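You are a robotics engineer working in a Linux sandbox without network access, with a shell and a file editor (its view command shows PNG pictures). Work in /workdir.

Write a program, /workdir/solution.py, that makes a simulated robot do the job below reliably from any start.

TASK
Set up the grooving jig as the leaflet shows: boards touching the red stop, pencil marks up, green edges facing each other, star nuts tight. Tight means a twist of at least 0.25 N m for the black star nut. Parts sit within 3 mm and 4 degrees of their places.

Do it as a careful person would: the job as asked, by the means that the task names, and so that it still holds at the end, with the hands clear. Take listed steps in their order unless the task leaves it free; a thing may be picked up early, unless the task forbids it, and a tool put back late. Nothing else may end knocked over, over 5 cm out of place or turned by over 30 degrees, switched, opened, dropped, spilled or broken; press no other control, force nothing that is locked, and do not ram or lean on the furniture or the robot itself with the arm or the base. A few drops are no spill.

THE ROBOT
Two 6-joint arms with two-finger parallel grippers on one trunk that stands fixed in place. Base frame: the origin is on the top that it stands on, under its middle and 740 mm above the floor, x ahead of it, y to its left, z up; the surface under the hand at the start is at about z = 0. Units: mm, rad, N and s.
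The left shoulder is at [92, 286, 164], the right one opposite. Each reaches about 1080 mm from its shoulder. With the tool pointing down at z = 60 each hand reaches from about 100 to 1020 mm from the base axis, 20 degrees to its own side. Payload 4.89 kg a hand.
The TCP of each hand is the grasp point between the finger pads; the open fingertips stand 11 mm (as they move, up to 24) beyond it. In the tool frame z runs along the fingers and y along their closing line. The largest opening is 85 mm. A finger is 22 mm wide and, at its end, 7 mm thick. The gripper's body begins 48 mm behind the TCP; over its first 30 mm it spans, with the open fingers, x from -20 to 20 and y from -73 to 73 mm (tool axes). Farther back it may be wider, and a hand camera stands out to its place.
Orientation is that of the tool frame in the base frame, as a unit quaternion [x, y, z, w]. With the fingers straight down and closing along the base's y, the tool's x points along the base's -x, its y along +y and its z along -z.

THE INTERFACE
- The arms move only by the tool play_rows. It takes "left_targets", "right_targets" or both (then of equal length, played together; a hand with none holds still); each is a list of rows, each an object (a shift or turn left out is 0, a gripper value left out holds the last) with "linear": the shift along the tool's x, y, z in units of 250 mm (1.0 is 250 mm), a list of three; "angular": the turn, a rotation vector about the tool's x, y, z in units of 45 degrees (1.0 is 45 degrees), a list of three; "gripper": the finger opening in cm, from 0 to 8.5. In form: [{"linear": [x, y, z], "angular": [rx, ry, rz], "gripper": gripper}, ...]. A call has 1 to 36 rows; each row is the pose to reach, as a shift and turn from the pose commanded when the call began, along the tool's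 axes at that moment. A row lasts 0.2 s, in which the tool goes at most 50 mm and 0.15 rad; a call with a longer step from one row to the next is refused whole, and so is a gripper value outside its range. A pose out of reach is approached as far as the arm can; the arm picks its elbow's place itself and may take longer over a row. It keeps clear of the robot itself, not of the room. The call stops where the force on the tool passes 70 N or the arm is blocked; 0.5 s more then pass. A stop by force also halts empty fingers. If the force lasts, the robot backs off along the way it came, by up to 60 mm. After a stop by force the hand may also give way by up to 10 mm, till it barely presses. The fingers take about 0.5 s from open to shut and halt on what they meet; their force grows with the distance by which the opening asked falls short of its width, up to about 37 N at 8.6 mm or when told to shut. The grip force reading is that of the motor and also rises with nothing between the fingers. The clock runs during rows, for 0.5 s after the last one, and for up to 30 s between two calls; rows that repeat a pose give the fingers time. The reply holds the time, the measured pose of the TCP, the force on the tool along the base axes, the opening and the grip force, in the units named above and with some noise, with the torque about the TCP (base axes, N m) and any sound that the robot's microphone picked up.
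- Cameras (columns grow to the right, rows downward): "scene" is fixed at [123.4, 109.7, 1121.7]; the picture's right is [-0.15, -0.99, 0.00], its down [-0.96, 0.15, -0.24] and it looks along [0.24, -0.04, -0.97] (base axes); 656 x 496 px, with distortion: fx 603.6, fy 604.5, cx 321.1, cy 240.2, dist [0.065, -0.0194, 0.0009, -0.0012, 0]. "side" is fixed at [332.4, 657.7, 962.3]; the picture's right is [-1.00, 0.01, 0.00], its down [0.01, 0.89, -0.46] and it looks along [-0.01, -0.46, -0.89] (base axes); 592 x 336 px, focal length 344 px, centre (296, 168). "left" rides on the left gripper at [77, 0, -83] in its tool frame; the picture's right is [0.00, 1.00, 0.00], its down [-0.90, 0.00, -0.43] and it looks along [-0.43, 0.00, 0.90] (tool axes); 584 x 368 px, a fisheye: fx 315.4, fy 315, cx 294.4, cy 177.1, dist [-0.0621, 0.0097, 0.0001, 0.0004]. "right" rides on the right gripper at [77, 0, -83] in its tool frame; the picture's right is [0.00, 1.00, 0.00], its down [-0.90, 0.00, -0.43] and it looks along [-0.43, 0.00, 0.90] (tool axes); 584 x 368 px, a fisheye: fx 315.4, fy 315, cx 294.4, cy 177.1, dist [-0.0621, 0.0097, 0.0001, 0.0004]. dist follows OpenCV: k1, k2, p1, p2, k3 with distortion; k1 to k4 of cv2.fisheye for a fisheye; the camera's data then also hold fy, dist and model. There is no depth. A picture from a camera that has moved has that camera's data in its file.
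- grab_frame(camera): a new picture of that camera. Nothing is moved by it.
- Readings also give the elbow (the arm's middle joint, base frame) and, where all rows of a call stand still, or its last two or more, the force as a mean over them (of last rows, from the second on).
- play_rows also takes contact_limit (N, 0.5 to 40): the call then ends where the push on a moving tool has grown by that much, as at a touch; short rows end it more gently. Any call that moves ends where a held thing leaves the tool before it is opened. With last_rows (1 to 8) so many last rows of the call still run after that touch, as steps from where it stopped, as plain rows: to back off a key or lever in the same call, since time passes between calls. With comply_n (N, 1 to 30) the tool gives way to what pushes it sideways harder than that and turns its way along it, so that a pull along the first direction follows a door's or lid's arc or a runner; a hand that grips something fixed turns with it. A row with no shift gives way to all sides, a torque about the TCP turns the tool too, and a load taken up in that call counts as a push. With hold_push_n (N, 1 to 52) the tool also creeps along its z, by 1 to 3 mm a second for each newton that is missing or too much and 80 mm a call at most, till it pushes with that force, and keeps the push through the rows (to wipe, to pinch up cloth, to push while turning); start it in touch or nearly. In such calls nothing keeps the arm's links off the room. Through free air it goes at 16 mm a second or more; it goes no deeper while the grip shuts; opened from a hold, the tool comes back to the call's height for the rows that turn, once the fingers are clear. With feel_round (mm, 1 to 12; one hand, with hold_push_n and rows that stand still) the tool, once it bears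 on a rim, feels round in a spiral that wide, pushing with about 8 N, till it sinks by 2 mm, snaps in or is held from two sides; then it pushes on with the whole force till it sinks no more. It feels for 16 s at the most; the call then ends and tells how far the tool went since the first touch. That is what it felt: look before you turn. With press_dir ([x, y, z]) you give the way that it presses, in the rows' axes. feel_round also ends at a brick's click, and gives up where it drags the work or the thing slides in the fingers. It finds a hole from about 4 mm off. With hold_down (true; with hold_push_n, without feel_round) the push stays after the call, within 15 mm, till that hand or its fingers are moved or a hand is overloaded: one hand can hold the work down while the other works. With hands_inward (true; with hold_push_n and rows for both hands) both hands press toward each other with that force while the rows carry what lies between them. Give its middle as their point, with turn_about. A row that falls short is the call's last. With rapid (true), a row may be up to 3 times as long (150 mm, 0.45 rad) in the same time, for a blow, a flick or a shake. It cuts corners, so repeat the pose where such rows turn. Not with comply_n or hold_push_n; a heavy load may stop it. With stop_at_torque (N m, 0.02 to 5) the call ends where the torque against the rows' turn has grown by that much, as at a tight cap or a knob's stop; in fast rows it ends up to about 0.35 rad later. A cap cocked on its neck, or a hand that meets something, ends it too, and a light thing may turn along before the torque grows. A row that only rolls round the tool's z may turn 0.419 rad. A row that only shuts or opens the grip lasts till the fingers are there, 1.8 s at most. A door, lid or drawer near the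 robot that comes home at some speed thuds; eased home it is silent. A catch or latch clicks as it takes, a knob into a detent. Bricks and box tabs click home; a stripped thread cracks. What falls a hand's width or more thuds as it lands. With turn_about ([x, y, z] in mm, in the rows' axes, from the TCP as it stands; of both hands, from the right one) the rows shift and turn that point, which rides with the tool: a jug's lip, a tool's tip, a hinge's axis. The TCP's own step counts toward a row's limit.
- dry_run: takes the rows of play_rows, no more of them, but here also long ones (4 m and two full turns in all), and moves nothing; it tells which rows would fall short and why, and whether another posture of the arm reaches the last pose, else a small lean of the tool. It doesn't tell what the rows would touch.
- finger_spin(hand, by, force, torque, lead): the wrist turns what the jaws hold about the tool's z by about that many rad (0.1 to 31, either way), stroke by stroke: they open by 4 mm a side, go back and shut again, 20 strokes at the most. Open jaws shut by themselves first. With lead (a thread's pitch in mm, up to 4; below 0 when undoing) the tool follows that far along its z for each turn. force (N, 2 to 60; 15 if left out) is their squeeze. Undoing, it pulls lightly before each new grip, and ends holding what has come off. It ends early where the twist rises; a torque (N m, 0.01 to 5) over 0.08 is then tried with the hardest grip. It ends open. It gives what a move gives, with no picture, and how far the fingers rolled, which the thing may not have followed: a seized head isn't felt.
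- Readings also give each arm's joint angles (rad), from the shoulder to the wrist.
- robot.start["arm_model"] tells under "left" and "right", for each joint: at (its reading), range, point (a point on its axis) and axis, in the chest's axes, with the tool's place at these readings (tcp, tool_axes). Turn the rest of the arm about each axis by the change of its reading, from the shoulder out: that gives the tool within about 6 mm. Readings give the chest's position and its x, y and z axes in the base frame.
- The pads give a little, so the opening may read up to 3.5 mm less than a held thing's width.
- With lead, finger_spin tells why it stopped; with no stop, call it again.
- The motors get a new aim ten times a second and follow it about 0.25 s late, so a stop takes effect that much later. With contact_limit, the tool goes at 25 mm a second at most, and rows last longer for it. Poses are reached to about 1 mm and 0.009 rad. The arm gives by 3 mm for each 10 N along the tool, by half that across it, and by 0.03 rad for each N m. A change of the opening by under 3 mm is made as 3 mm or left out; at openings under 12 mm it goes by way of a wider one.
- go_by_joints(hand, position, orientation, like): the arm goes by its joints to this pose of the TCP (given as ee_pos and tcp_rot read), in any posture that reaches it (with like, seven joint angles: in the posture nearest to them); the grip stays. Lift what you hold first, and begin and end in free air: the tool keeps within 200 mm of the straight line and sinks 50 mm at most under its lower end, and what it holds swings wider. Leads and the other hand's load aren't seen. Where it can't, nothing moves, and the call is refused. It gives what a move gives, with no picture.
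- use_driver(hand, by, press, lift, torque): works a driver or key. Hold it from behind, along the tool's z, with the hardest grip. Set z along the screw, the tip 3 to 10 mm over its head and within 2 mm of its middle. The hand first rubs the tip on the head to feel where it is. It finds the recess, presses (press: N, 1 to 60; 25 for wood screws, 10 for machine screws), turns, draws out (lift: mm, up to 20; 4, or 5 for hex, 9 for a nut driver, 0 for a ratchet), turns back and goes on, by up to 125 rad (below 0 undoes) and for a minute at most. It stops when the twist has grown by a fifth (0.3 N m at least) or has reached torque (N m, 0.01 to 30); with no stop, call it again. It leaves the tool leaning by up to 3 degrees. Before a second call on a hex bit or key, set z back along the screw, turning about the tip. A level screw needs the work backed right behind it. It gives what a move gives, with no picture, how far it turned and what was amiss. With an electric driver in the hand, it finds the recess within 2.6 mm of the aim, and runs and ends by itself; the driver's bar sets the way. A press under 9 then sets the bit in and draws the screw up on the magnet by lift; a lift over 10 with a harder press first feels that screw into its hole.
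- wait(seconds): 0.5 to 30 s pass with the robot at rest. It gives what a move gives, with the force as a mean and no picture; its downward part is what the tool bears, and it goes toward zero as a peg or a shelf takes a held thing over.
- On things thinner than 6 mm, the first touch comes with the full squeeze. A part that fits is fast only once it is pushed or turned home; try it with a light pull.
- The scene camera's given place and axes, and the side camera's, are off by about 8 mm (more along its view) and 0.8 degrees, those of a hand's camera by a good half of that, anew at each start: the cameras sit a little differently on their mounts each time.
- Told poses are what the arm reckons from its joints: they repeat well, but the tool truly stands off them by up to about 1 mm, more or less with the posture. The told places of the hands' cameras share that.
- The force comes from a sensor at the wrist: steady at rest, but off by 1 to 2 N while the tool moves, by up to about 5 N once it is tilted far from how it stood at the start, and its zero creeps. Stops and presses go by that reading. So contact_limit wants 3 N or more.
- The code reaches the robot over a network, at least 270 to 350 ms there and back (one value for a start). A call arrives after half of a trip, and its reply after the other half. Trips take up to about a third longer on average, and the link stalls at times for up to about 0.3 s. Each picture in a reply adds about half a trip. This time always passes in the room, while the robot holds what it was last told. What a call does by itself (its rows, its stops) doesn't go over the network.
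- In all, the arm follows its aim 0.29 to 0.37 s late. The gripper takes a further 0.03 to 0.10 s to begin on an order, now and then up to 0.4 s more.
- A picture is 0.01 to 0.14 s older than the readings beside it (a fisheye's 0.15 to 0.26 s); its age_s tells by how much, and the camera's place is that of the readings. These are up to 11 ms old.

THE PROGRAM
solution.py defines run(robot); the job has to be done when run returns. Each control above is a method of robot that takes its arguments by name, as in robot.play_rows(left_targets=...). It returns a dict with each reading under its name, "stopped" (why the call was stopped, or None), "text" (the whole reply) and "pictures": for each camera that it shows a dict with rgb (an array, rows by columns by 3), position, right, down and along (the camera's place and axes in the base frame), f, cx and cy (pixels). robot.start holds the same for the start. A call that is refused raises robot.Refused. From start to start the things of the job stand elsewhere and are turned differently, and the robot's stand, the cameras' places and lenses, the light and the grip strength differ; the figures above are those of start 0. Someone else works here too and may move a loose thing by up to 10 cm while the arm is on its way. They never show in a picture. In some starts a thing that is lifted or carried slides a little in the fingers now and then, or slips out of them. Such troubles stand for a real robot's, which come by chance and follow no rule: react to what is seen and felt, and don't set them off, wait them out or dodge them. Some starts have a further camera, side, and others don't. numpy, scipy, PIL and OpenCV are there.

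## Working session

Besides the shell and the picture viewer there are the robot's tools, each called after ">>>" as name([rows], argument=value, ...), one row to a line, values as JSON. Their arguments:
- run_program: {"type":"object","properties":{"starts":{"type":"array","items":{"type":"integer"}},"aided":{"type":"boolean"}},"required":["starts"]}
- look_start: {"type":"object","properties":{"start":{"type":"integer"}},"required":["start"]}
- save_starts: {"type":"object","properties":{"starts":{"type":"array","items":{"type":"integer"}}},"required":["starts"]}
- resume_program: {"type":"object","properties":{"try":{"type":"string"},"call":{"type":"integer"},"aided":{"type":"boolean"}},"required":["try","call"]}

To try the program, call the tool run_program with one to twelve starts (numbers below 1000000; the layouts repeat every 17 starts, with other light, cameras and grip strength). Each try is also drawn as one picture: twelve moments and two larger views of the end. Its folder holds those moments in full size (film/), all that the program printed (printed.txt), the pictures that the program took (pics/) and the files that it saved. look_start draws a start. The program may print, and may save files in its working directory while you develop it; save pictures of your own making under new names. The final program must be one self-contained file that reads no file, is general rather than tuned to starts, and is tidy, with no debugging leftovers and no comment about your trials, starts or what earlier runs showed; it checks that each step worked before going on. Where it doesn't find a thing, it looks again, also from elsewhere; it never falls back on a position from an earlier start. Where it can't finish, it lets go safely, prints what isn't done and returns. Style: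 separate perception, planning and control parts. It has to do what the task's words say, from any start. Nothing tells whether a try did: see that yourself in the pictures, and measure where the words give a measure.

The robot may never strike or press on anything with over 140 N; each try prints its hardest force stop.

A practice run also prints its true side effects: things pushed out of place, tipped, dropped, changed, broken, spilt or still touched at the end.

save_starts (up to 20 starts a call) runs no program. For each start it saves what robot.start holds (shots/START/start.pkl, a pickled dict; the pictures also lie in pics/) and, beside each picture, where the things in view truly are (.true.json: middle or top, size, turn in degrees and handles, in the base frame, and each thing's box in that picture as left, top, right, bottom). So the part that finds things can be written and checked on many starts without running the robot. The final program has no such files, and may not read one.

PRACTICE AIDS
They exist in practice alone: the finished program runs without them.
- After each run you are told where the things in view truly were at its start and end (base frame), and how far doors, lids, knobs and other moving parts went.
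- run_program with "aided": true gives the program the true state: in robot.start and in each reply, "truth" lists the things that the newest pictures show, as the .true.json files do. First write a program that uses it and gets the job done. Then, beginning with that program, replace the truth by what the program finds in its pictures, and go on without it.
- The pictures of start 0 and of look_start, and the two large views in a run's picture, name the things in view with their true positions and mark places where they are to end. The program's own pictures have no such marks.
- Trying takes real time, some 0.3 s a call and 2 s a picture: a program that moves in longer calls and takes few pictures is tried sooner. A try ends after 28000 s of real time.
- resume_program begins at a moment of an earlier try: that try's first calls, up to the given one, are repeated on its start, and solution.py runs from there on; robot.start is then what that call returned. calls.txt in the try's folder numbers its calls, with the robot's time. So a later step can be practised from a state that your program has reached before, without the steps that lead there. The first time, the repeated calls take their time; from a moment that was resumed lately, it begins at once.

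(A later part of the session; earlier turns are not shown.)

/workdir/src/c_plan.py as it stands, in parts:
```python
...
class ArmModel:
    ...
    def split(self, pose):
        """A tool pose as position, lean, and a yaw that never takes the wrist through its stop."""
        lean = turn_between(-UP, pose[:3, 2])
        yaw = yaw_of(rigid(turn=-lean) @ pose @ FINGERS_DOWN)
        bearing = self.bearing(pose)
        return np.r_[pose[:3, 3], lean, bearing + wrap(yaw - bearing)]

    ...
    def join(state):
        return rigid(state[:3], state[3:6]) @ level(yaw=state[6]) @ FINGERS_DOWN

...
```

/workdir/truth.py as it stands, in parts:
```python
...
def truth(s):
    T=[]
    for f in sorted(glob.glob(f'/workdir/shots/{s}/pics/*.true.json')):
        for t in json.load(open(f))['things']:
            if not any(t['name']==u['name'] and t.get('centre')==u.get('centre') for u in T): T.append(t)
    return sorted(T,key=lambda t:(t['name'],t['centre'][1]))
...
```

```bash
cd /workdir && cat src/d_control.py src/e_job.py
```

```text
# ======================================================================================
# Control
# ======================================================================================

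ROW_SHIFT, ROW_TURN, ROWS_PER_CALL = 45.0, 0.14, 36


class Setback(Exception):
    """Something did not go as planned."""


class Hand:
    """One arm with its gripper and camera. Moves are given as poses of the tool."""

    def __init__(self, rig, side):
        self.rig, self.side = rig, side
        self.lens = Lens(rig.robot.start["pictures"][side])
        self.arm = ArmModel(rig.robot.start["arm_model"][side], rig.robot.start["chest position"])
        self.grip = None

    def read(self, name):
        return self.rig.reply[f"{self.side}_{name}"]

    @property
    def pose(self):
        return rigid(self.read("ee_pos"), Rotation.from_quat(self.read("tcp_rot")).as_rotvec())

    @property
    def gap(self):
        return self.read("finger_gap")

    @property
    def force(self):
        return np.array(self.read("force"))

    def play(self, poses, gap=None, **options):
        """Runs through the poses, one a row; tells why it stopped, or None."""
        for first in range(0, len(poses), ROWS_PER_CALL):
            start = inverse(poses[first - 1] if first else self.pose)
            rows = []
            for pose in poses[first:first + ROWS_PER_CALL]:
                step = start @ pose
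                rows.append({"linear": (step[:3, 3] / 250).tolist(),
                             "angular": (turn_of(step) / (np.pi / 4)).tolist()})
                if gap is not None:
                    rows[-1]["gripper"] = float(np.clip(gap, 0, FULL_GAP)) / 10
            if self.rig.call("play_rows", **{f"{self.side}_targets": rows}, **options)["stopped"]:
                return self.rig.reply["stopped"]
        return None

    def move(self, *goals, gap=None, step=ROW_SHIFT):
        stopped = self.play(self.arm.rows_through([self.pose, *goals], step, ROW_TURN) + [goals[-1]], gap)
        if stopped:
            raise Setback(stopped)

    def settle(self, goal):
        """Goes to a pose near by, as exactly as the arm can."""
        for _ in range(3):
            self.move(goal)
            miss = inverse(self.pose) @ goal
            if length(miss[:3, 3]) < 0.2 and length(turn_of(miss)) < 0.002:
                break

    def feel(self, goal, force=4.0, step=4.0):
        """Moves gently toward the goal; tells whether something stopped the tool."""
        return bool(self.play(self.arm.rows_through([self.pose, goal], step, ROW_TURN), contact_limit=force))

    def rise(self, height, gap=None):
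        self.move(shifted(self.pose, height * UP), gap=gap, step=25)

    def set_gap(self, gap):
        self.play([self.pose] * 2, gap)

    def look(self):
        data = self.rig.call("grab_frame", camera=self.side)["pictures"][self.side]
        return Picture(data, self.lens, self.pose, self.gap, self.rig.arm_balls())


class Rig:
    """The robot, its newest readings and its two hands."""

    def __init__(self, robot):
        self.robot, self.reply = robot, robot.start
        self.hands = {side: Hand(self, side) for side in PARKED}

    def call(self, name, **arguments):
        reply = getattr(self.robot, name)(**arguments)
        self.reply = {**self.reply, **reply}
        return reply

    def arm_balls(self, sides=PARKED):
        return np.concatenate([self.hands[side].arm.balls(self.hands[side].pose[None])[0] for side in sides])


class Worker:
    """The robot's skills: going about, looking, taking, putting and pushing."""

    def __init__(self, robot):
        self.rig, self.scene = Rig(robot), Scene()
        self.hands = self.rig.hands
        self.planner = Planner(self.scene, {side: hand.arm for side, hand in self.hands.items()})

    # ------------------------------------------------------------------------ going about

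    def way_to(self, hand, goal, gap=None):
        grip = hand.grip
        load = [(inverse(grip.hold), grip.part.kind.block)] if grip else ()
        space = self.planner.space(hand.side, max(hand.gap, gap or 0), grip and grip.part, load,
                                   self.rig.arm_balls([OTHER_SIDE[hand.side]]))
        return space.route(hand.pose, goal)

    def park(self, hand):
        if length((hand.pose - PARKED[hand.side])[:3, 3]) > 10:
            self.follow(hand, self.way_to(hand, PARKED[hand.side]), FULL_GAP)

    def travel(self, hand, goal, gap=None):
        self.park(self.hands[OTHER_SIDE[hand.side]])
        self.follow(hand, self.way_to(hand, goal, gap), gap)

    @staticmethod
    def follow(hand, way, gap):
        if way is None:
            raise Setback("there is no free way for the arm")
        hand.move(*way, gap=gap)

    def view(self, hand, pose):
        self.travel(hand, pose, FULL_GAP)
        return hand.look()

    # ------------------------------------------------------------------------ looking

    def first_look(self):
        for hand in self.hands.values():
            hand.move(shifted(hand.pose, (-60, 0, 50)))
        for hand in self.hands.values():
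            self.park(hand)
        pictures = []
        for hand, sign in ((self.hands["left"], 1), (self.hands["right"], -1)):
            own = [self.view(hand, tool_pose((x, sign * y, 370), 0, -CAMERA_LEAN)) for x, y in ((330, 470), (420, 150))]
            learn_table_tint(own)
            pictures += own
        jig = find_jig(pictures)
        self.scene.jig, self.scene.leaflet = jig, find_leaflet(pictures, jig)
        fits = [self.calibrate(self.hands[side]) for side in ("right", "left")]
        self.scene.jig = level(*np.mean([fit[:3, 3] for fit in fits], 0), yaw_of(fits[0]))
        for kind, count in ((BOARD, 2), (STRIP, 2), (RAIL, 2), (HARDWARE_BOARD, 1)):
            self.scene.parts += [Part(kind, pose) for pose in find_flat(kind, pictures, count)]
        return pictures

    def calibrate(self, hand):
        views = [((30, 0, 230), 0, -CAMERA_LEAN), ((-30, 0, 140), 0, 0), ((0, -30, 165), 1, 0), ((0, 20, 95), 1, 0),
                 ((0, 30, 165), -1, 0), ((0, -20, 95), -1, 0)]
        centre = self.scene.jig[:3, 3] * (1, 1, 0)
        poses = [tool_pose(centre + offset, turn * np.pi / 2, pitch) for offset, turn, pitch in views]
        pictures = [self.view(hand, pose) for pose in poses if self.planner.space(hand.side, FULL_GAP).clearance([pose])[0] > 10]
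        jig, share = calibrate(pictures, self.scene.jig)
        if share < 0.5:
            raise Setback("the jig does not show clearly")
        return jig

    def cover(self, picture, parts):
        return sum((picture.covered_by(part.pose, [part.kind.block], 3) for part in parts), np.zeros(picture.raw.shape[:2], np.uint8)) > 0

    def jig_in(self, picture, held=None):
        """The jig's pose as this picture shows it."""
        parts = [part for part in self.scene.parts if part.placed] + ([held] if held else [])
        return fit_jig(picture, self.scene.jig, parts)

    # ------------------------------------------------------------------------ taking and putting

    def take(self, grip):
        hand, part = self.hands[grip.side], grip.part
        self.travel(hand, shifted(grip.tool_at(part.pose), LIFT * UP), grip.opening)
        pose, share, _ = fit_flat(part.kind, [hand.look()], part.pose, (3, 3, 0.5, 1e-3, 1e-3, 0.02), (8, 4, 2.5, 2.5))
        if share < 0.5:
            raise Setback(f"the {part.kind.name} is not where it was")
        part.pose = pose
        goal = grip.tool_at(pose)
        hand.settle(shifted(goal, 22 * UP))
        if hand.feel(goal):
            raise Setback("the fingers met something")
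        hand.set_gap(grip.width - 10)
        if abs(hand.gap - grip.width) > 4:
            raise Setback(f"the fingers missed the {part.kind.name}")
        hand.grip = grip
        hand.rise(LIFT)
        return hand

    def measure_hold(self, hand):
        """Looks at the part in the fingers and at the jig; returns the jig's pose."""
        grip, picture = hand.grip, hand.look()
        pose, share, _ = fit_held(grip.part.kind, picture, picture.tool @ inverse(grip.hold))
        if share < 0.4:
            raise Setback(f"the {grip.part.kind.name} has slipped")
        grip.part.pose, grip.hold = pose, inverse(pose) @ picture.tool
        return self.jig_in(picture, grip.part)

    def line_up(self, hand, slot, height, tolerance):
        """Holds the part `height` above its slot in the jig; returns the tool's pose with the part in the slot."""
        grip = hand.grip
        ends = [(sign * max(grip.part.kind.hole_offset, 30), 0, 0) for sign in (-1, 1)]
        self.travel(hand, shifted(grip.tool_at(self.scene.jig @ slot), (height + 14) * UP))
        for _ in range(4):
            place = self.measure_hold(hand) @ slot
            miss = carry(grip.part.pose, ends) - carry(shifted(place, height * UP), ends)
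            if length(miss[:, :2]).max() < tolerance and abs(miss[:, 2]).max() < 1.5:
                break
            hand.settle(shifted(grip.tool_at(place), height * UP))
        return grip.tool_at(place)

    def let_go(self, hand):
        hand.set_gap(hand.grip.width + RELEASE)
        hand.grip = None

    def lay_board(self, part, sign):
        slot = level(-8, sign * 32.5, BOARD.thickness)
        grip, _ = self.planner.transfer(part, flat_holds(BOARD, True), [self.scene.jig @ slot])
        hand = self.take(grip)
        goal = self.line_up(hand, slot, 40, 1.0)
        hand.move(shifted(goal, 18 * UP))
        hand.feel(shifted(goal, -2 * UP))
        self.let_go(hand)
        part.pose, part.placed = self.scene.jig @ slot, True
        hand.rise(LIFT)

    def push(self, start, travel, gap, force):
        """Sets the fingertips down at `start`, in the jig's frame, and pushes; tells how far they got."""
        start = self.scene.jig @ start
        poses = [start @ tool_pose((0, 0, tip_reach(gap)), yaw) for yaw in (0, np.pi)]
        sides = sorted(self.hands, key=lambda side: self.hands[side].pose[2, 3])
        hand, pose = next((self.hands[side], pose) for side in sides for pose in poses if self.planner.reaches(side, pose, [gap]))
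        self.travel(hand, shifted(pose, 50 * UP), gap)
        pose = self.jig_in(hand.look()) @ inverse(self.scene.jig) @ pose
        hand.move(shifted(pose, 18 * UP))
        if hand.feel(pose):
            raise Setback("the fingers met something")
        hand.feel(shifted(pose, travel * start[:3, 0]), force, 2)
        got = (hand.pose - pose)[:3, 3] @ start[:3, 0]
        hand.move(shifted(hand.pose, -4 * start[:3, 0]), shifted(hand.pose, 50 * UP - 4 * start[:3, 0]))
        return got

    def inspect(self):
        jig = self.scene.jig
        sides = sorted(self.hands, key=lambda side: self.hands[side].pose[2, 3])
        picture = self.view(self.hands[sides[0]], tool_pose(jig[:3, 3] * (1, 1, 0) + (30, 0, 190), 0, -CAMERA_LEAN))
        seen = self.jig_in(picture)
        for part in self.scene.parts:
            if part.placed and part.kind in (BOARD, STRIP, RAIL):
                above = [other for other in self.scene.parts if other.placed and other.pose[2, 3] > part.pose[2, 3] + 5]
                edges = flat_edges(part.kind)
                pose, share, _ = fit_edges(lambda eye: edges, [picture], seen @ inverse(jig) @ part.pose, (3, 3, 1, 0.003, 0.01, 0.01), (5, 2.5, 2.5), lambda p: self.cover(p, above))
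                part.pose = jig @ inverse(seen) @ pose
                note('INSPECT', part.kind.name, _fmt(inverse(jig) @ part.pose), share)

    def fit_on_studs(self, part, slots, held_above):
        grip, place = self.planner.transfer(part, flat_holds(part.kind, True), [shifted(self.scene.jig @ slot, held_above * UP) for slot in slots])
        slot = shifted(inverse(self.scene.jig) @ place, -held_above * UP)
        hand = self.take(grip)
        height = STUD_HEIGHT + 3 - (slot[2, 3] - part.kind.thickness)
        goal = self.line_up(hand, slot, height, 0.25)
        hand.feel(shifted(goal, (height - 8) * UP), 4, 2)
        hand.feel(shifted(goal, (held_above - 1) * UP), 4)
        if hand.pose[2, 3] > goal[2, 3] + held_above + 2:
            hand.play([hand.pose] * 3, hold_push_n=10, feel_round=3)
            hand.feel(shifted(hand.pose, (goal[2, 3] + held_above - 1 - hand.pose[2, 3]) * UP), 4)
        self.let_go(hand)
        part.pose, part.placed = self.scene.jig @ slot, True
        hand.rise(LIFT)
```

```bash
cd /workdir && cat dbg.py exp2.py dd.py data.py t_plan.py truth.py mont.py; ls; ls runs shots
```

```text
# ---- debugging harness (not part of the solution)
import pickle as _pk, time as _tm, traceback as _tb
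np.set_printoptions(precision=2,suppress=True,linewidth=220)
_LOG=[]; _PICS=[]; _G={}
def note(*a): _LOG.append(' '.join(str(x) for x in a))
def _fmt(v):
    if isinstance(v,np.ndarray) and v.shape==(4,4): return '<%s y%.2f t%.2f>'%(' '.join('%.2f'%x for x in v[:3,3]),np.degrees(yaw_of(v)),np.degrees(min(tilt_of(v),np.pi-tilt_of(v)) if _G.get('fold') else tilt_of(v)))
    if isinstance(v,(tuple,list)): return '('+', '.join(_fmt(x) for x in v[:6])+')'
    if isinstance(v,(float,np.floating)): return '%.2f'%v
    if isinstance(v,Kind): return v.name
    if isinstance(v,Part): return v.kind.name+_fmt(v.pose)
    if isinstance(v,Grip): return 'Grip(%s %s hold%s w%.0f o%.0f)'%(v.side,_fmt(v.part),_fmt(v.hold),v.width,v.opening)
    if isinstance(v,Hand): return v.side
    if isinstance(v,Picture): return 'pic%s'%getattr(v,'n','')
    if isinstance(v,(str,int,bool,np.bool_,type(None))): return str(v)[:160]
    if isinstance(v,np.ndarray) and v.size<8: return str(v)
    return type(v).__name__
_call=Rig.call
def _c(self,name,**k):
    _G['n']=_G.get('n',0)+1
    try: r=_call(self,name,**k)
    except Exception as e: note('  #%d'%_G['n'],name,'REFUSED',e); raise
    if 'truth' in r and r['truth']:
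        _G.setdefault('truth',[]).append((_G['n'],r['truth']))
    if name!='grab_frame':
        side=k.get('hand') or ('left' if 'left_targets' in k else 'right'); h=self.hands[side]; rows=k.get(side+'_targets',[])
        o={a:b for a,b in k.items() if not a.endswith('targets') and a!='hand'}
        note('  #%d t%.1f'%(_G['n'],self.reply['time_s']),name if name!='play_rows' else '',side[0],'%dr'%len(rows),o or '',_fmt(h.pose),'F',h.force,'T',np.array(h.read('ft_torque')),'gap',h.gap,h.read('grip_force'),('STOP '+r['stopped'][:150]) if r.get('stopped') else '')
        extra=[l for l in r.get('text','').split('\n') if l.strip() and not l.startswith(('left_','right_','time_s','chest','stopped'))]
        if extra and (o or 'sound' in ' '.join(extra)): note('      TEXT',' | '.join(extra)[:500])
    return r
Rig.call=_c
_look=Hand.look
def _l(self):
    p=_look(self); p.n=len(_PICS); p.side=self.side; _PICS.append(p); note('  #%d look %s pic%d'%(_G['n'],self.side,p.n),_fmt(p.tool)); return p
Hand.look=_l
def trace(owner,*names):
    for name in names:
        get=(lambda n:owner.get(n)) if isinstance(owner,dict) else (lambda n:getattr(owner,n,None))
        if get(name) is None: continue
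        def mk(f,name):
            def w(*a,**k):
                args=', '.join(_fmt(x) for x in a[(0 if isinstance(owner,dict) else 1):])
                if not isinstance(owner,dict): note('>',name,args)
                t=_tm.process_time()
                try: r=f(*a,**k)
                except Setback as e: note('! Setback in',name,e); raise
                if isinstance(owner,dict): note('  =',name,args,'->',_fmt(r),'%.1fs'%(_tm.process_time()-t))
                elif r is not None: note('<',name,_fmt(r))
                return r
            return w
        w=mk(get(name),name)
        if isinstance(owner,dict): owner[name]=w
        else: setattr(owner,name,w)
def dump(extra=None):
    open('log.txt','w').write('\n'.join(_LOG)+'\n')
    P=[dict(raw=p.raw.astype(np.uint8),told=p.told,tool=p.tool,gap=p.gap,balls=p.arm_balls,side=p.side) for p in _PICS]
    L={p.side:dict(focal=p.lens.focal,centre=p.lens.centre,terms=p.lens.terms,correction=p.lens.correction,tint=p.lens.table_tint) for p in _PICS}
    _pk.dump((P,L,_G.get('truth'),extra),open('dump.pkl','wb'))
trace(globals(),'find_jig','find_leaflet','calibrate','find_flat','fit_held','fit_jig')
trace(Worker,'take','line_up','lay_board','push','inspect','fit_on_studs')
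def run(robot):
    w=Worker(robot); sc=w.scene
    try:
        w.first_look()
        truth={(t['name'],tuple(t['centre'])):t for n,T in _G['truth'] for t in T if t['centre'][1]<680}
        for t in truth.values():
            for n,k in (('star nut',NUT),('wide washer',WASHER)):
                if n in t['name'] and not any(p.kind is k and length(p.pose[:2,3]-t['centre'][:2])<5 for p in sc.parts):
                    sc.parts.append(Part(k,level(*t['centre'][:2],t['centre'][2]+k.thickness/2,np.radians(t['yaw'])))); sc.parts[-1].tilt=t['tilt']
        for p,s in zip(sc.loose(BOARD),(1,-1)): w.lay_board(p,s)
        w.inspect()
        for p,s in zip(sc.placed(BOARD),(1,-1)):
            w.push(level(0,s*75,4,-s*np.pi/2),12,66,8); p.pose=sc.jig@level(-8,s*26,16)
        for p,s in zip(sc.placed(BOARD),(1,-1)):
            w.push(level(-186,s*26,4,0),19,0,7); p.pose=sc.jig@level(0.5,s*26,16)
        w.inspect()
        for p,s in zip(sc.loose(STRIP),(1,-1)): w.fit_on_studs(p,[level(0,s*STUD_Y,16,y) for y in(0,np.pi)],GRIP_DEPTH+2)
        w.inspect()
        for p,s in zip(sc.loose(RAIL),(1,-1)): w.fit_on_studs(p,[level(s*STUD_X,0,28,-s*np.pi/2)],0)
        w.inspect()
        # washers
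        for p,stud in zip(sc.loose(WASHER),STUDS):
            hb=sc.loose(HARDWARE_BOARD)[0].pose
            p.pose=level(*p.pose[:3,3],yaw_of(hb)+np.pi/2)
            holds=[(tool_pose((0,0,tip_reach(24)-4.5),y),24) for y in(0,np.pi)]
            grip,place=w.planner.transfer(p,holds,[sc.jig@level(*stud[:2],35,y) for y in(-np.pi/2,0,np.pi/2,np.pi)])
            h=w.hands[grip.side]; G=grip.tool_at(p.pose)
            w.travel(h,shifted(G,LIFT*UP),grip.opening); h.look(); h.settle(shifted(G,20*UP)); h.look(); h.feel(G); h.set_gap(14); h.grip=grip; h.rise(60); h.look()
            G=grip.tool_at(place); w.travel(h,shifted(G,25*UP)); G=w.jig_in(h.look())@inverse(sc.jig)@G
            h.settle(shifted(G,7*UP)); h.look()
            if h.feel(shifted(G,-1.5*UP),4,2): h.play([h.pose]*3,hold_push_n=8,feel_round=3)
            h.look(); w.let_go(h); h.rise(40); h.look(); p.pose=shifted(place,-5*UP); p.placed=True
        for p,stud in zip([p for p in sc.loose(NUT) if p.tilt==0],STUDS):
            holds=[(tool_pose((0,0,tip_reach(38)-13),y),39) for y in np.arange(12)*np.pi/6]
            r=w.planner.transfer(p,holds,[sc.jig@level(*stud[:2],55,y) for y in(-np.pi/2,0,np.pi/2,np.pi)])
            if not r: continue
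            grip,place=r
            h=w.hands[grip.side]; G=grip.tool_at(p.pose)
            w.travel(h,shifted(G,LIFT*UP),grip.opening); h.look(); h.settle(shifted(G,20*UP)); h.look(); h.feel(G); h.set_gap(24); h.grip=grip; h.rise(80); h.look()
            G=grip.tool_at(place); w.travel(h,shifted(G,30*UP)); G=w.jig_in(h.look())@inverse(sc.jig)@G
            h.settle(shifted(G,11*UP)); h.look()
            h.feel(shifted(G,-1*UP),4,2); h.look()
            for k in range(3):
                r=w.rig.call('finger_spin',hand=h.side,by=31,force=15,torque=0.4,lead=1.25); note('SPIN',r['text']); h.look()
                if h.pose[2,3]<G[2,3]+1.5: break
            h.grip=None; h.rise(40,60); h.look(); p.pose=place; p.placed=True
        w.inspect()
    except Exception: note(_tb.format_exc()); print(_tb.format_exc()[-600:])
    finally: dump()
import pickle,numpy as np,cv2,solution as S,glob
from mont import mont
np.set_printoptions(precision=2,suppress=True,linewidth=200)
def load(d):
    d=d if '/' in d else glob.glob('/workdir/runs/'+d)[0]
    P,L,T,extra=pickle.load(open(d+'/dump.pkl','rb')); lens={}
    for k,l in L.items():
        q=S.Lens(dict(f=l['focal'][0],fy=l['focal'][1],cx=l['centre'][0],cy=l['centre'][1],dist=l['terms'],rgb=P[0]['raw']))
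        q.correction=l['correction']; q.table_tint=l['tint']; q.calibrated=True; lens[k]=q
    pics=[]
    for n,p in enumerate(P):
        t=p['told']; q=S.Picture(dict(right=t[:3,0],down=t[:3,1],along=t[:3,2],position=t[:3,3],rgb=p['raw']),lens[p['side']],p.get('tool',t@S.inverse(S.CAMERA_MOUNT)),p['gap'],p['balls']); q.n=n; q.side=p['side']; pics.append(q)
    return pics,T,extra
def bgr(p): return np.ascontiguousarray(p.raw[:,:,::-1].astype(np.uint8))
def crop(p,pt,r=60,s=3,pts=None,g=1.0):
    c=p.project(np.array(pt,float)); M=np.array([[s,0,(r-c[0])*s],[0,s,(r-c[1])*s]])
    im=cv2.warpAffine((255*(bgr(p)/255.)**g).astype(np.uint8),M,(2*r*s,2*r*s),flags=cv2.INTER_CUBIC)
    if pts is not None:
        for u in p.project(pts): cv2.circle(im,tuple(np.round(M@np.r_[u,1]).astype(int).tolist()),1,(0,0,255),-1)
    return im
import pickle,glob,importlib,numpy as np
import solution as S
np.set_printoptions(precision=3,suppress=True,linewidth=200)
RUNS=sorted(glob.glob('/workdir/runs/006_start*'))+['/workdir/runs/005_start8','/workdir/runs/005_start9']
def load(d):
    P,T=pickle.load(open(d+'/pics.pkl','rb'))
    s=int(d.split('start')[-1]); st=pickle.load(open(f'/workdir/shots/{s%17}/start.pkl','rb'))
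    class R: start=st
    rig=S.Rig(R); pics=[]
    for p in P:
        rig.reply=p['read']; h=rig.hands[p['hand']]
        q=S.Picture(p,h.lens,h.pose,h.gap,rig.arm_balls()); q.tag=p['tag']; q.hand=p['hand']; q.read=h.pose; pics.append(q)
    for h in ('left','right'): S.learn_table_tint([p for p in pics if p.hand==h and p.tag=='survey'])
    return s,rig,pics,[t for t in T if t['centre'][1]<680]
def cal(rig,pics,T,use=(0,1,2,3,4,5)):
    hb=np.mean([t['centre'] for t in T if t['name']=='wide washer'],0); out={}
    for hand in('left','right'):
        ps=[p for p in pics if p.tag=='cal' and p.hand==hand]
        out[hand]=S.calibrate([ps[k] for k in use if k<len(ps)],S.level(hb[0]-175,hb[1],18,np.pi/2))
    return out
def ortho(p,F,x0,x1,y0,y1,s=4):
    import cv2
    X,Y=np.meshgrid(np.arange(x0,x1,1/s),np.arange(y1,y0,-1/s))
    uv=p.project(S.carry(F,np.stack([X,Y,0*X],-1))).astype(np.float32)
    return cv2.remap(p.raw[:,:,::-1].astype(np.uint8),uv,None,cv2.INTER_CUBIC)
def loadc(d):
    s,rig,pics,T=load(d); C=pickle.load(open('/workdir/calcache.pkl','rb'))[d]
    for h in C: rig.hands[h].lens.correction=C[h][0]; rig.hands[h].lens.calibrated=True
    return s,pics,T,C['left'][1]
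def nut_views(pics,t):
    c=np.array(t['centre']); return [p for p in pics if p.tag=='nut' and S.length(p.tool[:2,3]-c[:2])<6]
import pickle,time,numpy as np,solution as S
from solution import *
from truth import truth
np.set_printoptions(precision=1,suppress=True,linewidth=200)
KIND={'maple':BOARD,'strip':STRIP,'rail':RAIL,'wide washer':WASHER,'star nut':NUT,'hardware':HARDWARE_BOARD}
def scene_of(s):
    T=[t for t in truth(s) if t['centre'][1]<680]; sc=Scene()
    for t in T:
        k=[v for n,v in KIND.items() if n in t['name']]
        if k: sc.parts.append(Part(k[0],level(*t['centre'][:2],t['centre'][2]+k[0].thickness/2,np.radians(t['yaw']+(90 if k[0] is RAIL else 0)))))
        if 'leaflet' in t['name']: sc.leaflet=level(t['centre'][0]-96.5,t['centre'][1],0,np.radians(t['yaw']+90))
    hb=sc.loose(HARDWARE_BOARD)[0].pose[:3,3]
    JX={0:(330,80),1:(330,-120),2:(330,-20),3:(330,80),4:(330,-120),5:(330,-120),6:(330,-120),7:(330,-120),8:(280,-70),9:(230,-20),10:(330,-20),11:(330,80),12:(330,80),13:(330,80),14:(280,130),15:(280,-70),16:(330,-20)}
    sc.jig=level(*JX[s],18,np.pi/2); return sc
if __name__=='__main__':
  st=pickle.load(open('shots/0/start.pkl','rb'))
  arms=[ArmModel(st['arm_model'][k],st['chest position']) for k in('left','right')]
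  park=[tool_pose((300,720,400),0.8),tool_pose((300,-720,400),-0.8)]
  for s in range(17):
    sc=scene_of(s); out=[]
    for p in sc.parts:
        k=p.kind
        if k not in(BOARD,STRIP,RAIL): continue
        best=None
        for off in (0,15,-15,30,-30,45,-45,60,-60,75,-75):
            for a in (0,1):
                sp=Space(arms[a],sc.obstacles(p),arms[1-a].balls(park[1-a][None])[0],k.width+8)
                for f in (0,np.pi):
                    G=p.pose@tool_pose((off,0,tip_reach(k.width)-9),f)
                    c=sp.clearance([G,shifted(G,(0,0,80))]).min()
                    if c>2 and (best is None or abs(off)==abs(best[0])): best=(off,(best[1] if best else '')+'LR'[a])
        out.append('%s:%s%s'%(k.name[-5:],*(best or ('NONE',''))))
    print(s,' '.join(out))
import json,glob,pickle,numpy as np
def truth(s):
    T=[]
    for f in sorted(glob.glob(f'/workdir/shots/{s}/pics/*.true.json')):
        for t in json.load(open(f))['things']:
            if not any(t['name']==u['name'] and t.get('centre')==u.get('centre') for u in T): T.append(t)
    return sorted(T,key=lambda t:(t['name'],t['centre'][1]))
if __name__=="__main__":
  for s in range(17):
    st=pickle.load(open(f'shots/{s}/start.pkl','rb'))
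    print('==',s,st['left_ee_pos'],st['right_ee_pos'],list(st['pictures']),st['arm_model']['left']['point'][0],st['arm_model']['right']['point'][0],st['chest position'])
    d={}
    for t in truth(s):
        d.setdefault(t['name'],[]).append('(%d,%d,%d y%d%s)'%(*t['centre'],t['yaw'],' T%d'%t['tilt'] if t['tilt'] else ''))
    for k,v in d.items(): print('  ',k.split()[-1],' '.join(v if k!='wide washer' else [v[0],v[-1],str(len(v))]))
import sys, cv2, numpy as np
def mont(files, out, cols=3, scale=1.0):
    ims=[cv2.imread(f) if isinstance(f,str) else f for f in files]
    ims=[cv2.resize(i,None,fx=scale,fy=scale,interpolation=cv2.INTER_CUBIC if scale>1 else cv2.INTER_AREA) for i in ims]
    h=max(i.shape[0] for i in ims); w=max(i.shape[1] for i in ims)
    rows=(len(ims)+cols-1)//cols
    M=np.zeros((rows*h,cols*w,3),np.uint8)
    for k,i in enumerate(ims):
        M[k//cols*h:k//cols*h+i.shape[0],k%cols*w:k%cols*w+i.shape[1]]=i
    cv2.imwrite(out,M)
if __name__=="__main__":
    mont(sys.argv[4:],sys.argv[1],int(sys.argv[2]),float(sys.argv[3]))
__pycache__
build.sh
calcache.pkl
cam.py
data.py
dbg.py
dd.py
exp1.py
exp2.py
exp3.py
lib0.py
mkcache.py
mont.py
nutfits.pkl
pics
runs
shots
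solution.py
src
start0
t_cal.py
t_flat.py
t_geo.py
t_nut.py
t_nutdim.py
t_plan.py
t_spot.py
truth.py
v
runs:
002_start0
003_start0
004_start0
005_start1
005_start7
005_start8
005_start9
006_start1
006_start14
006_start16
006_start3
006_start32
006_start36
006_start40
006_start51
006_start7
007_start11
007_start2
007_start4
007_start5
008_start4

shots:
0
1
10
11
12
13
14
15
16
2
3
4
5
6
7
8
9
```

```bash
cd /workdir && python3 - <<'E'
from truth import truth
for s in range(17):
    d={}
    for t in truth(s):
        if t['centre'][1]>680: continue
        d.setdefault(t['name'],[]).append('(%d,%d,%d y%d%s)'%(*t['centre'],t['yaw'],' T%d'%t['tilt'] if t['tilt'] else ''))
    print('==',s)
    for k,v in d.items():
        if 'leaflet' in k or 'hardware' in k: continue
        print('  ',k.split()[-1],' '.join(v if k!='wide washer' else [v[0],v[-1],str(len(v))]))
E
```

```text
== 0
   nut (226,-359,13 y172) (462,-241,13 y145 T180) (544,157,13 y-175) (495,258,22 y-90)
   rail (268,-301,6 y-84) (292,-215,6 y85)
   board (349,324,8 y0) (363,416,8 y-2)
   strip (297,-145,8 y2) (348,533,8 y-5)
   washer (495,14,18 y-90) (495,146,18 y-90) 4
== 1
   nut (239,-408,13 y90) (525,-406,13 y-177) (456,-99,15 y34 T49) (554,44,19 y87 T90)
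   rail (186,-538,6 y101) (391,-412,6 y-85)
   board (358,136,8 y-5) (371,223,8 y0)
   strip (284,-341,8 y0) (269,339,8 y-3)
   washer (513,-191,18 y-86) (504,-59,18 y-86) 4
== 2
   nut (561,-284,13 y69) (453,-192,15 y169 T14) (495,94,22 y-90) (507,172,22 y169)
   rail (327,-486,6 y-125) (366,-343,6 y99)
   board (375,235,8 y0) (455,321,8 y-7)
   strip (330,-258,8 y1) (292,477,8 y42)
   washer (495,-86,18 y-90) (495,46,18 y-90) 4
== 3
   nut (388,-282,13 y-173) (515,-212,13 y-166) (457,-40,13 y136) (476,253,22 y14)
   rail (113,-235,6 y34) (325,-220,6 y90)
   board (300,336,8 y-2) (375,419,8 y0)
   strip (327,-161,8 y-1) (307,573,8 y-125)
   washer (507,4,18 y-88) (503,136,18 y-88) 4
== 4
   nut (526,-411,13 y-15) (527,-276,22 y-8) (542,90,13 y-6) (468,95,13 y-108)
   rail (308,-576,6 y109) (309,-453,6 y-74)
   board (262,113,8 y9) (329,218,8 y-4)
   strip (352,-359,8 y-8) (379,354,8 y1)
   washer (525,-216,18 y-90) (524,-84,18 y-90) 4
== 5
   nut (202,-440,13 y89) (519,-421,13 y63) (542,-105,13 y171) (510,58,22 y1)
   rail (340,-493,6 y90) (351,-429,6 y92)
   board (280,132,8 y-5) (400,216,8 y0)
   strip (335,-356,8 y1) (416,362,8 y0)
   washer (495,-186,18 y-90) (495,-54,18 y-90) 4
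== 6
   nut (548,-166,13 y-174) (448,-76,15 y7 T19) (460,-1,13 y-24) (495,58,22 y-90)
   rail (243,-557,6 y-155) (308,-416,6 y89)
   board (375,135,8 y0) (370,222,8 y7)
   strip (322,-349,8 y1) (403,376,8 y16)
   washer (495,-186,18 y-90) (495,-54,18 y-90) 4
== 7
   nut (457,-276,15 y58 T46) (450,-135,15 y-175 T25) (532,55,22 y-55) (457,65,15 y-68 T47)
   rail (452,-551,6 y67) (328,-415,6 y86)
   board (370,143,8 y0) (373,222,8 y1)
   strip (333,-350,8 y3) (316,362,8 y158)
   washer (525,-199,18 y-88) (520,-67,18 y-88) 4
== 8
   nut (427,-361,13 y-41) (369,-280,15 y-15 T48) (474,-223,15 y126 T49) (404,94,21 y30 T5)
   rail (281,-439,6 y85) (266,-370,6 y88)
   board (272,179,8 y4) (311,261,8 y1)
   strip (134,-286,8 y170) (374,404,8 y-26)
   washer (435,-149,18 y-90) (434,-17,18 y-90) 4
== 9
   nut (400,-308,13 y-10) (432,-140,15 y57 T49) (395,94,22 y-90) (358,172,13 y13)
   rail (321,-438,6 y82) (250,-351,6 y95)
   board (260,242,8 y-1) (309,358,8 y-1)
   strip (158,-237,8 y-10) (286,492,8 y5)
   washer (395,-86,18 y-90) (395,46,18 y-90) 4
== 10
   nut (191,-370,13 y-153) (532,-335,13 y85) (504,26,22 y-86) (523,86,22 y-7)
   rail (278,-447,6 y-89) (325,-320,6 y90)
   board (414,225,8 y1) (369,309,8 y0)
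   strip (320,-256,8 y2) (343,499,8 y82)
   washer (516,-154,18 y-86) (507,-22,18 y-86) 4
== 11
   nut (508,-167,13 y-10) (501,-23,22 y-92) (510,204,22 y-92) (513,268,22 y-92)
   rail (313,-337,6 y-89) (353,-226,6 y84)
   board (406,347,8 y0) (314,433,8 y6)
   strip (296,-150,8 y2) (198,596,8 y-4)
   washer (503,24,18 y-92) (508,156,18 y-92) 4
== 12
   nut (458,-276,13 y13) (520,-206,13 y-65) (526,259,13 y-82) (454,269,21 y-124 T4)
   rail (315,-347,6 y-94) (300,-236,6 y87)
   board (425,342,8 y1) (388,421,8 y-2)
   strip (324,-141,8 y1) (211,526,8 y-8)
   washer (494,26,18 y-88) (490,158,18 y-88) 4
== 13
   nut (411,-318,13 y83) (500,-214,13 y84) (509,155,22 y-89) (456,275,13 y-162)
   rail (209,-311,6 y93) (325,-220,6 y90)
   board (342,366,8 y0) (379,453,8 y-178)
   strip (248,-151,8 y-9) (272,601,8 y-17)
   washer (510,-25,18 y-89) (509,107,18 y-89) 4
== 14
   nut (362,-288,13 y149) (519,-152,13 y154) (499,176,13 y91) (444,247,22 y-90)
   rail (99,-266,6 y27) (378,-199,6 y94)
   board (299,386,8 y-1) (325,469,8 y0)
   strip (280,-106,8 y3) (330,602,8 y-41)
   washer (444,67,18 y-90) (444,199,18 y-90) 4
== 15
   nut (463,-313,13 y-118) (358,-305,13 y-128) (493,102,13 y-3) (402,113,15 y-84 T14)
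   rail (220,-498,6 y75) (243,-396,6 y80)
   board (316,192,8 y-3) (325,269,8 y0)
   strip (167,-305,8 y-6) (259,428,8 y-69)
   washer (445,-136,18 y-90) (445,-4,18 y-90) 4
== 16
   nut (178,-352,13 y32) (516,-205,22 y-66) (455,123,13 y-60) (502,226,13 y-137)
   rail (502,-486,6 y30) (262,-318,6 y84)
   board (288,234,8 y-4) (394,323,8 y-1)
   strip (268,-244,8 y-2) (327,415,8 y-167)
   washer (495,-96,18 y-91) (498,36,18 y-91) 4
```

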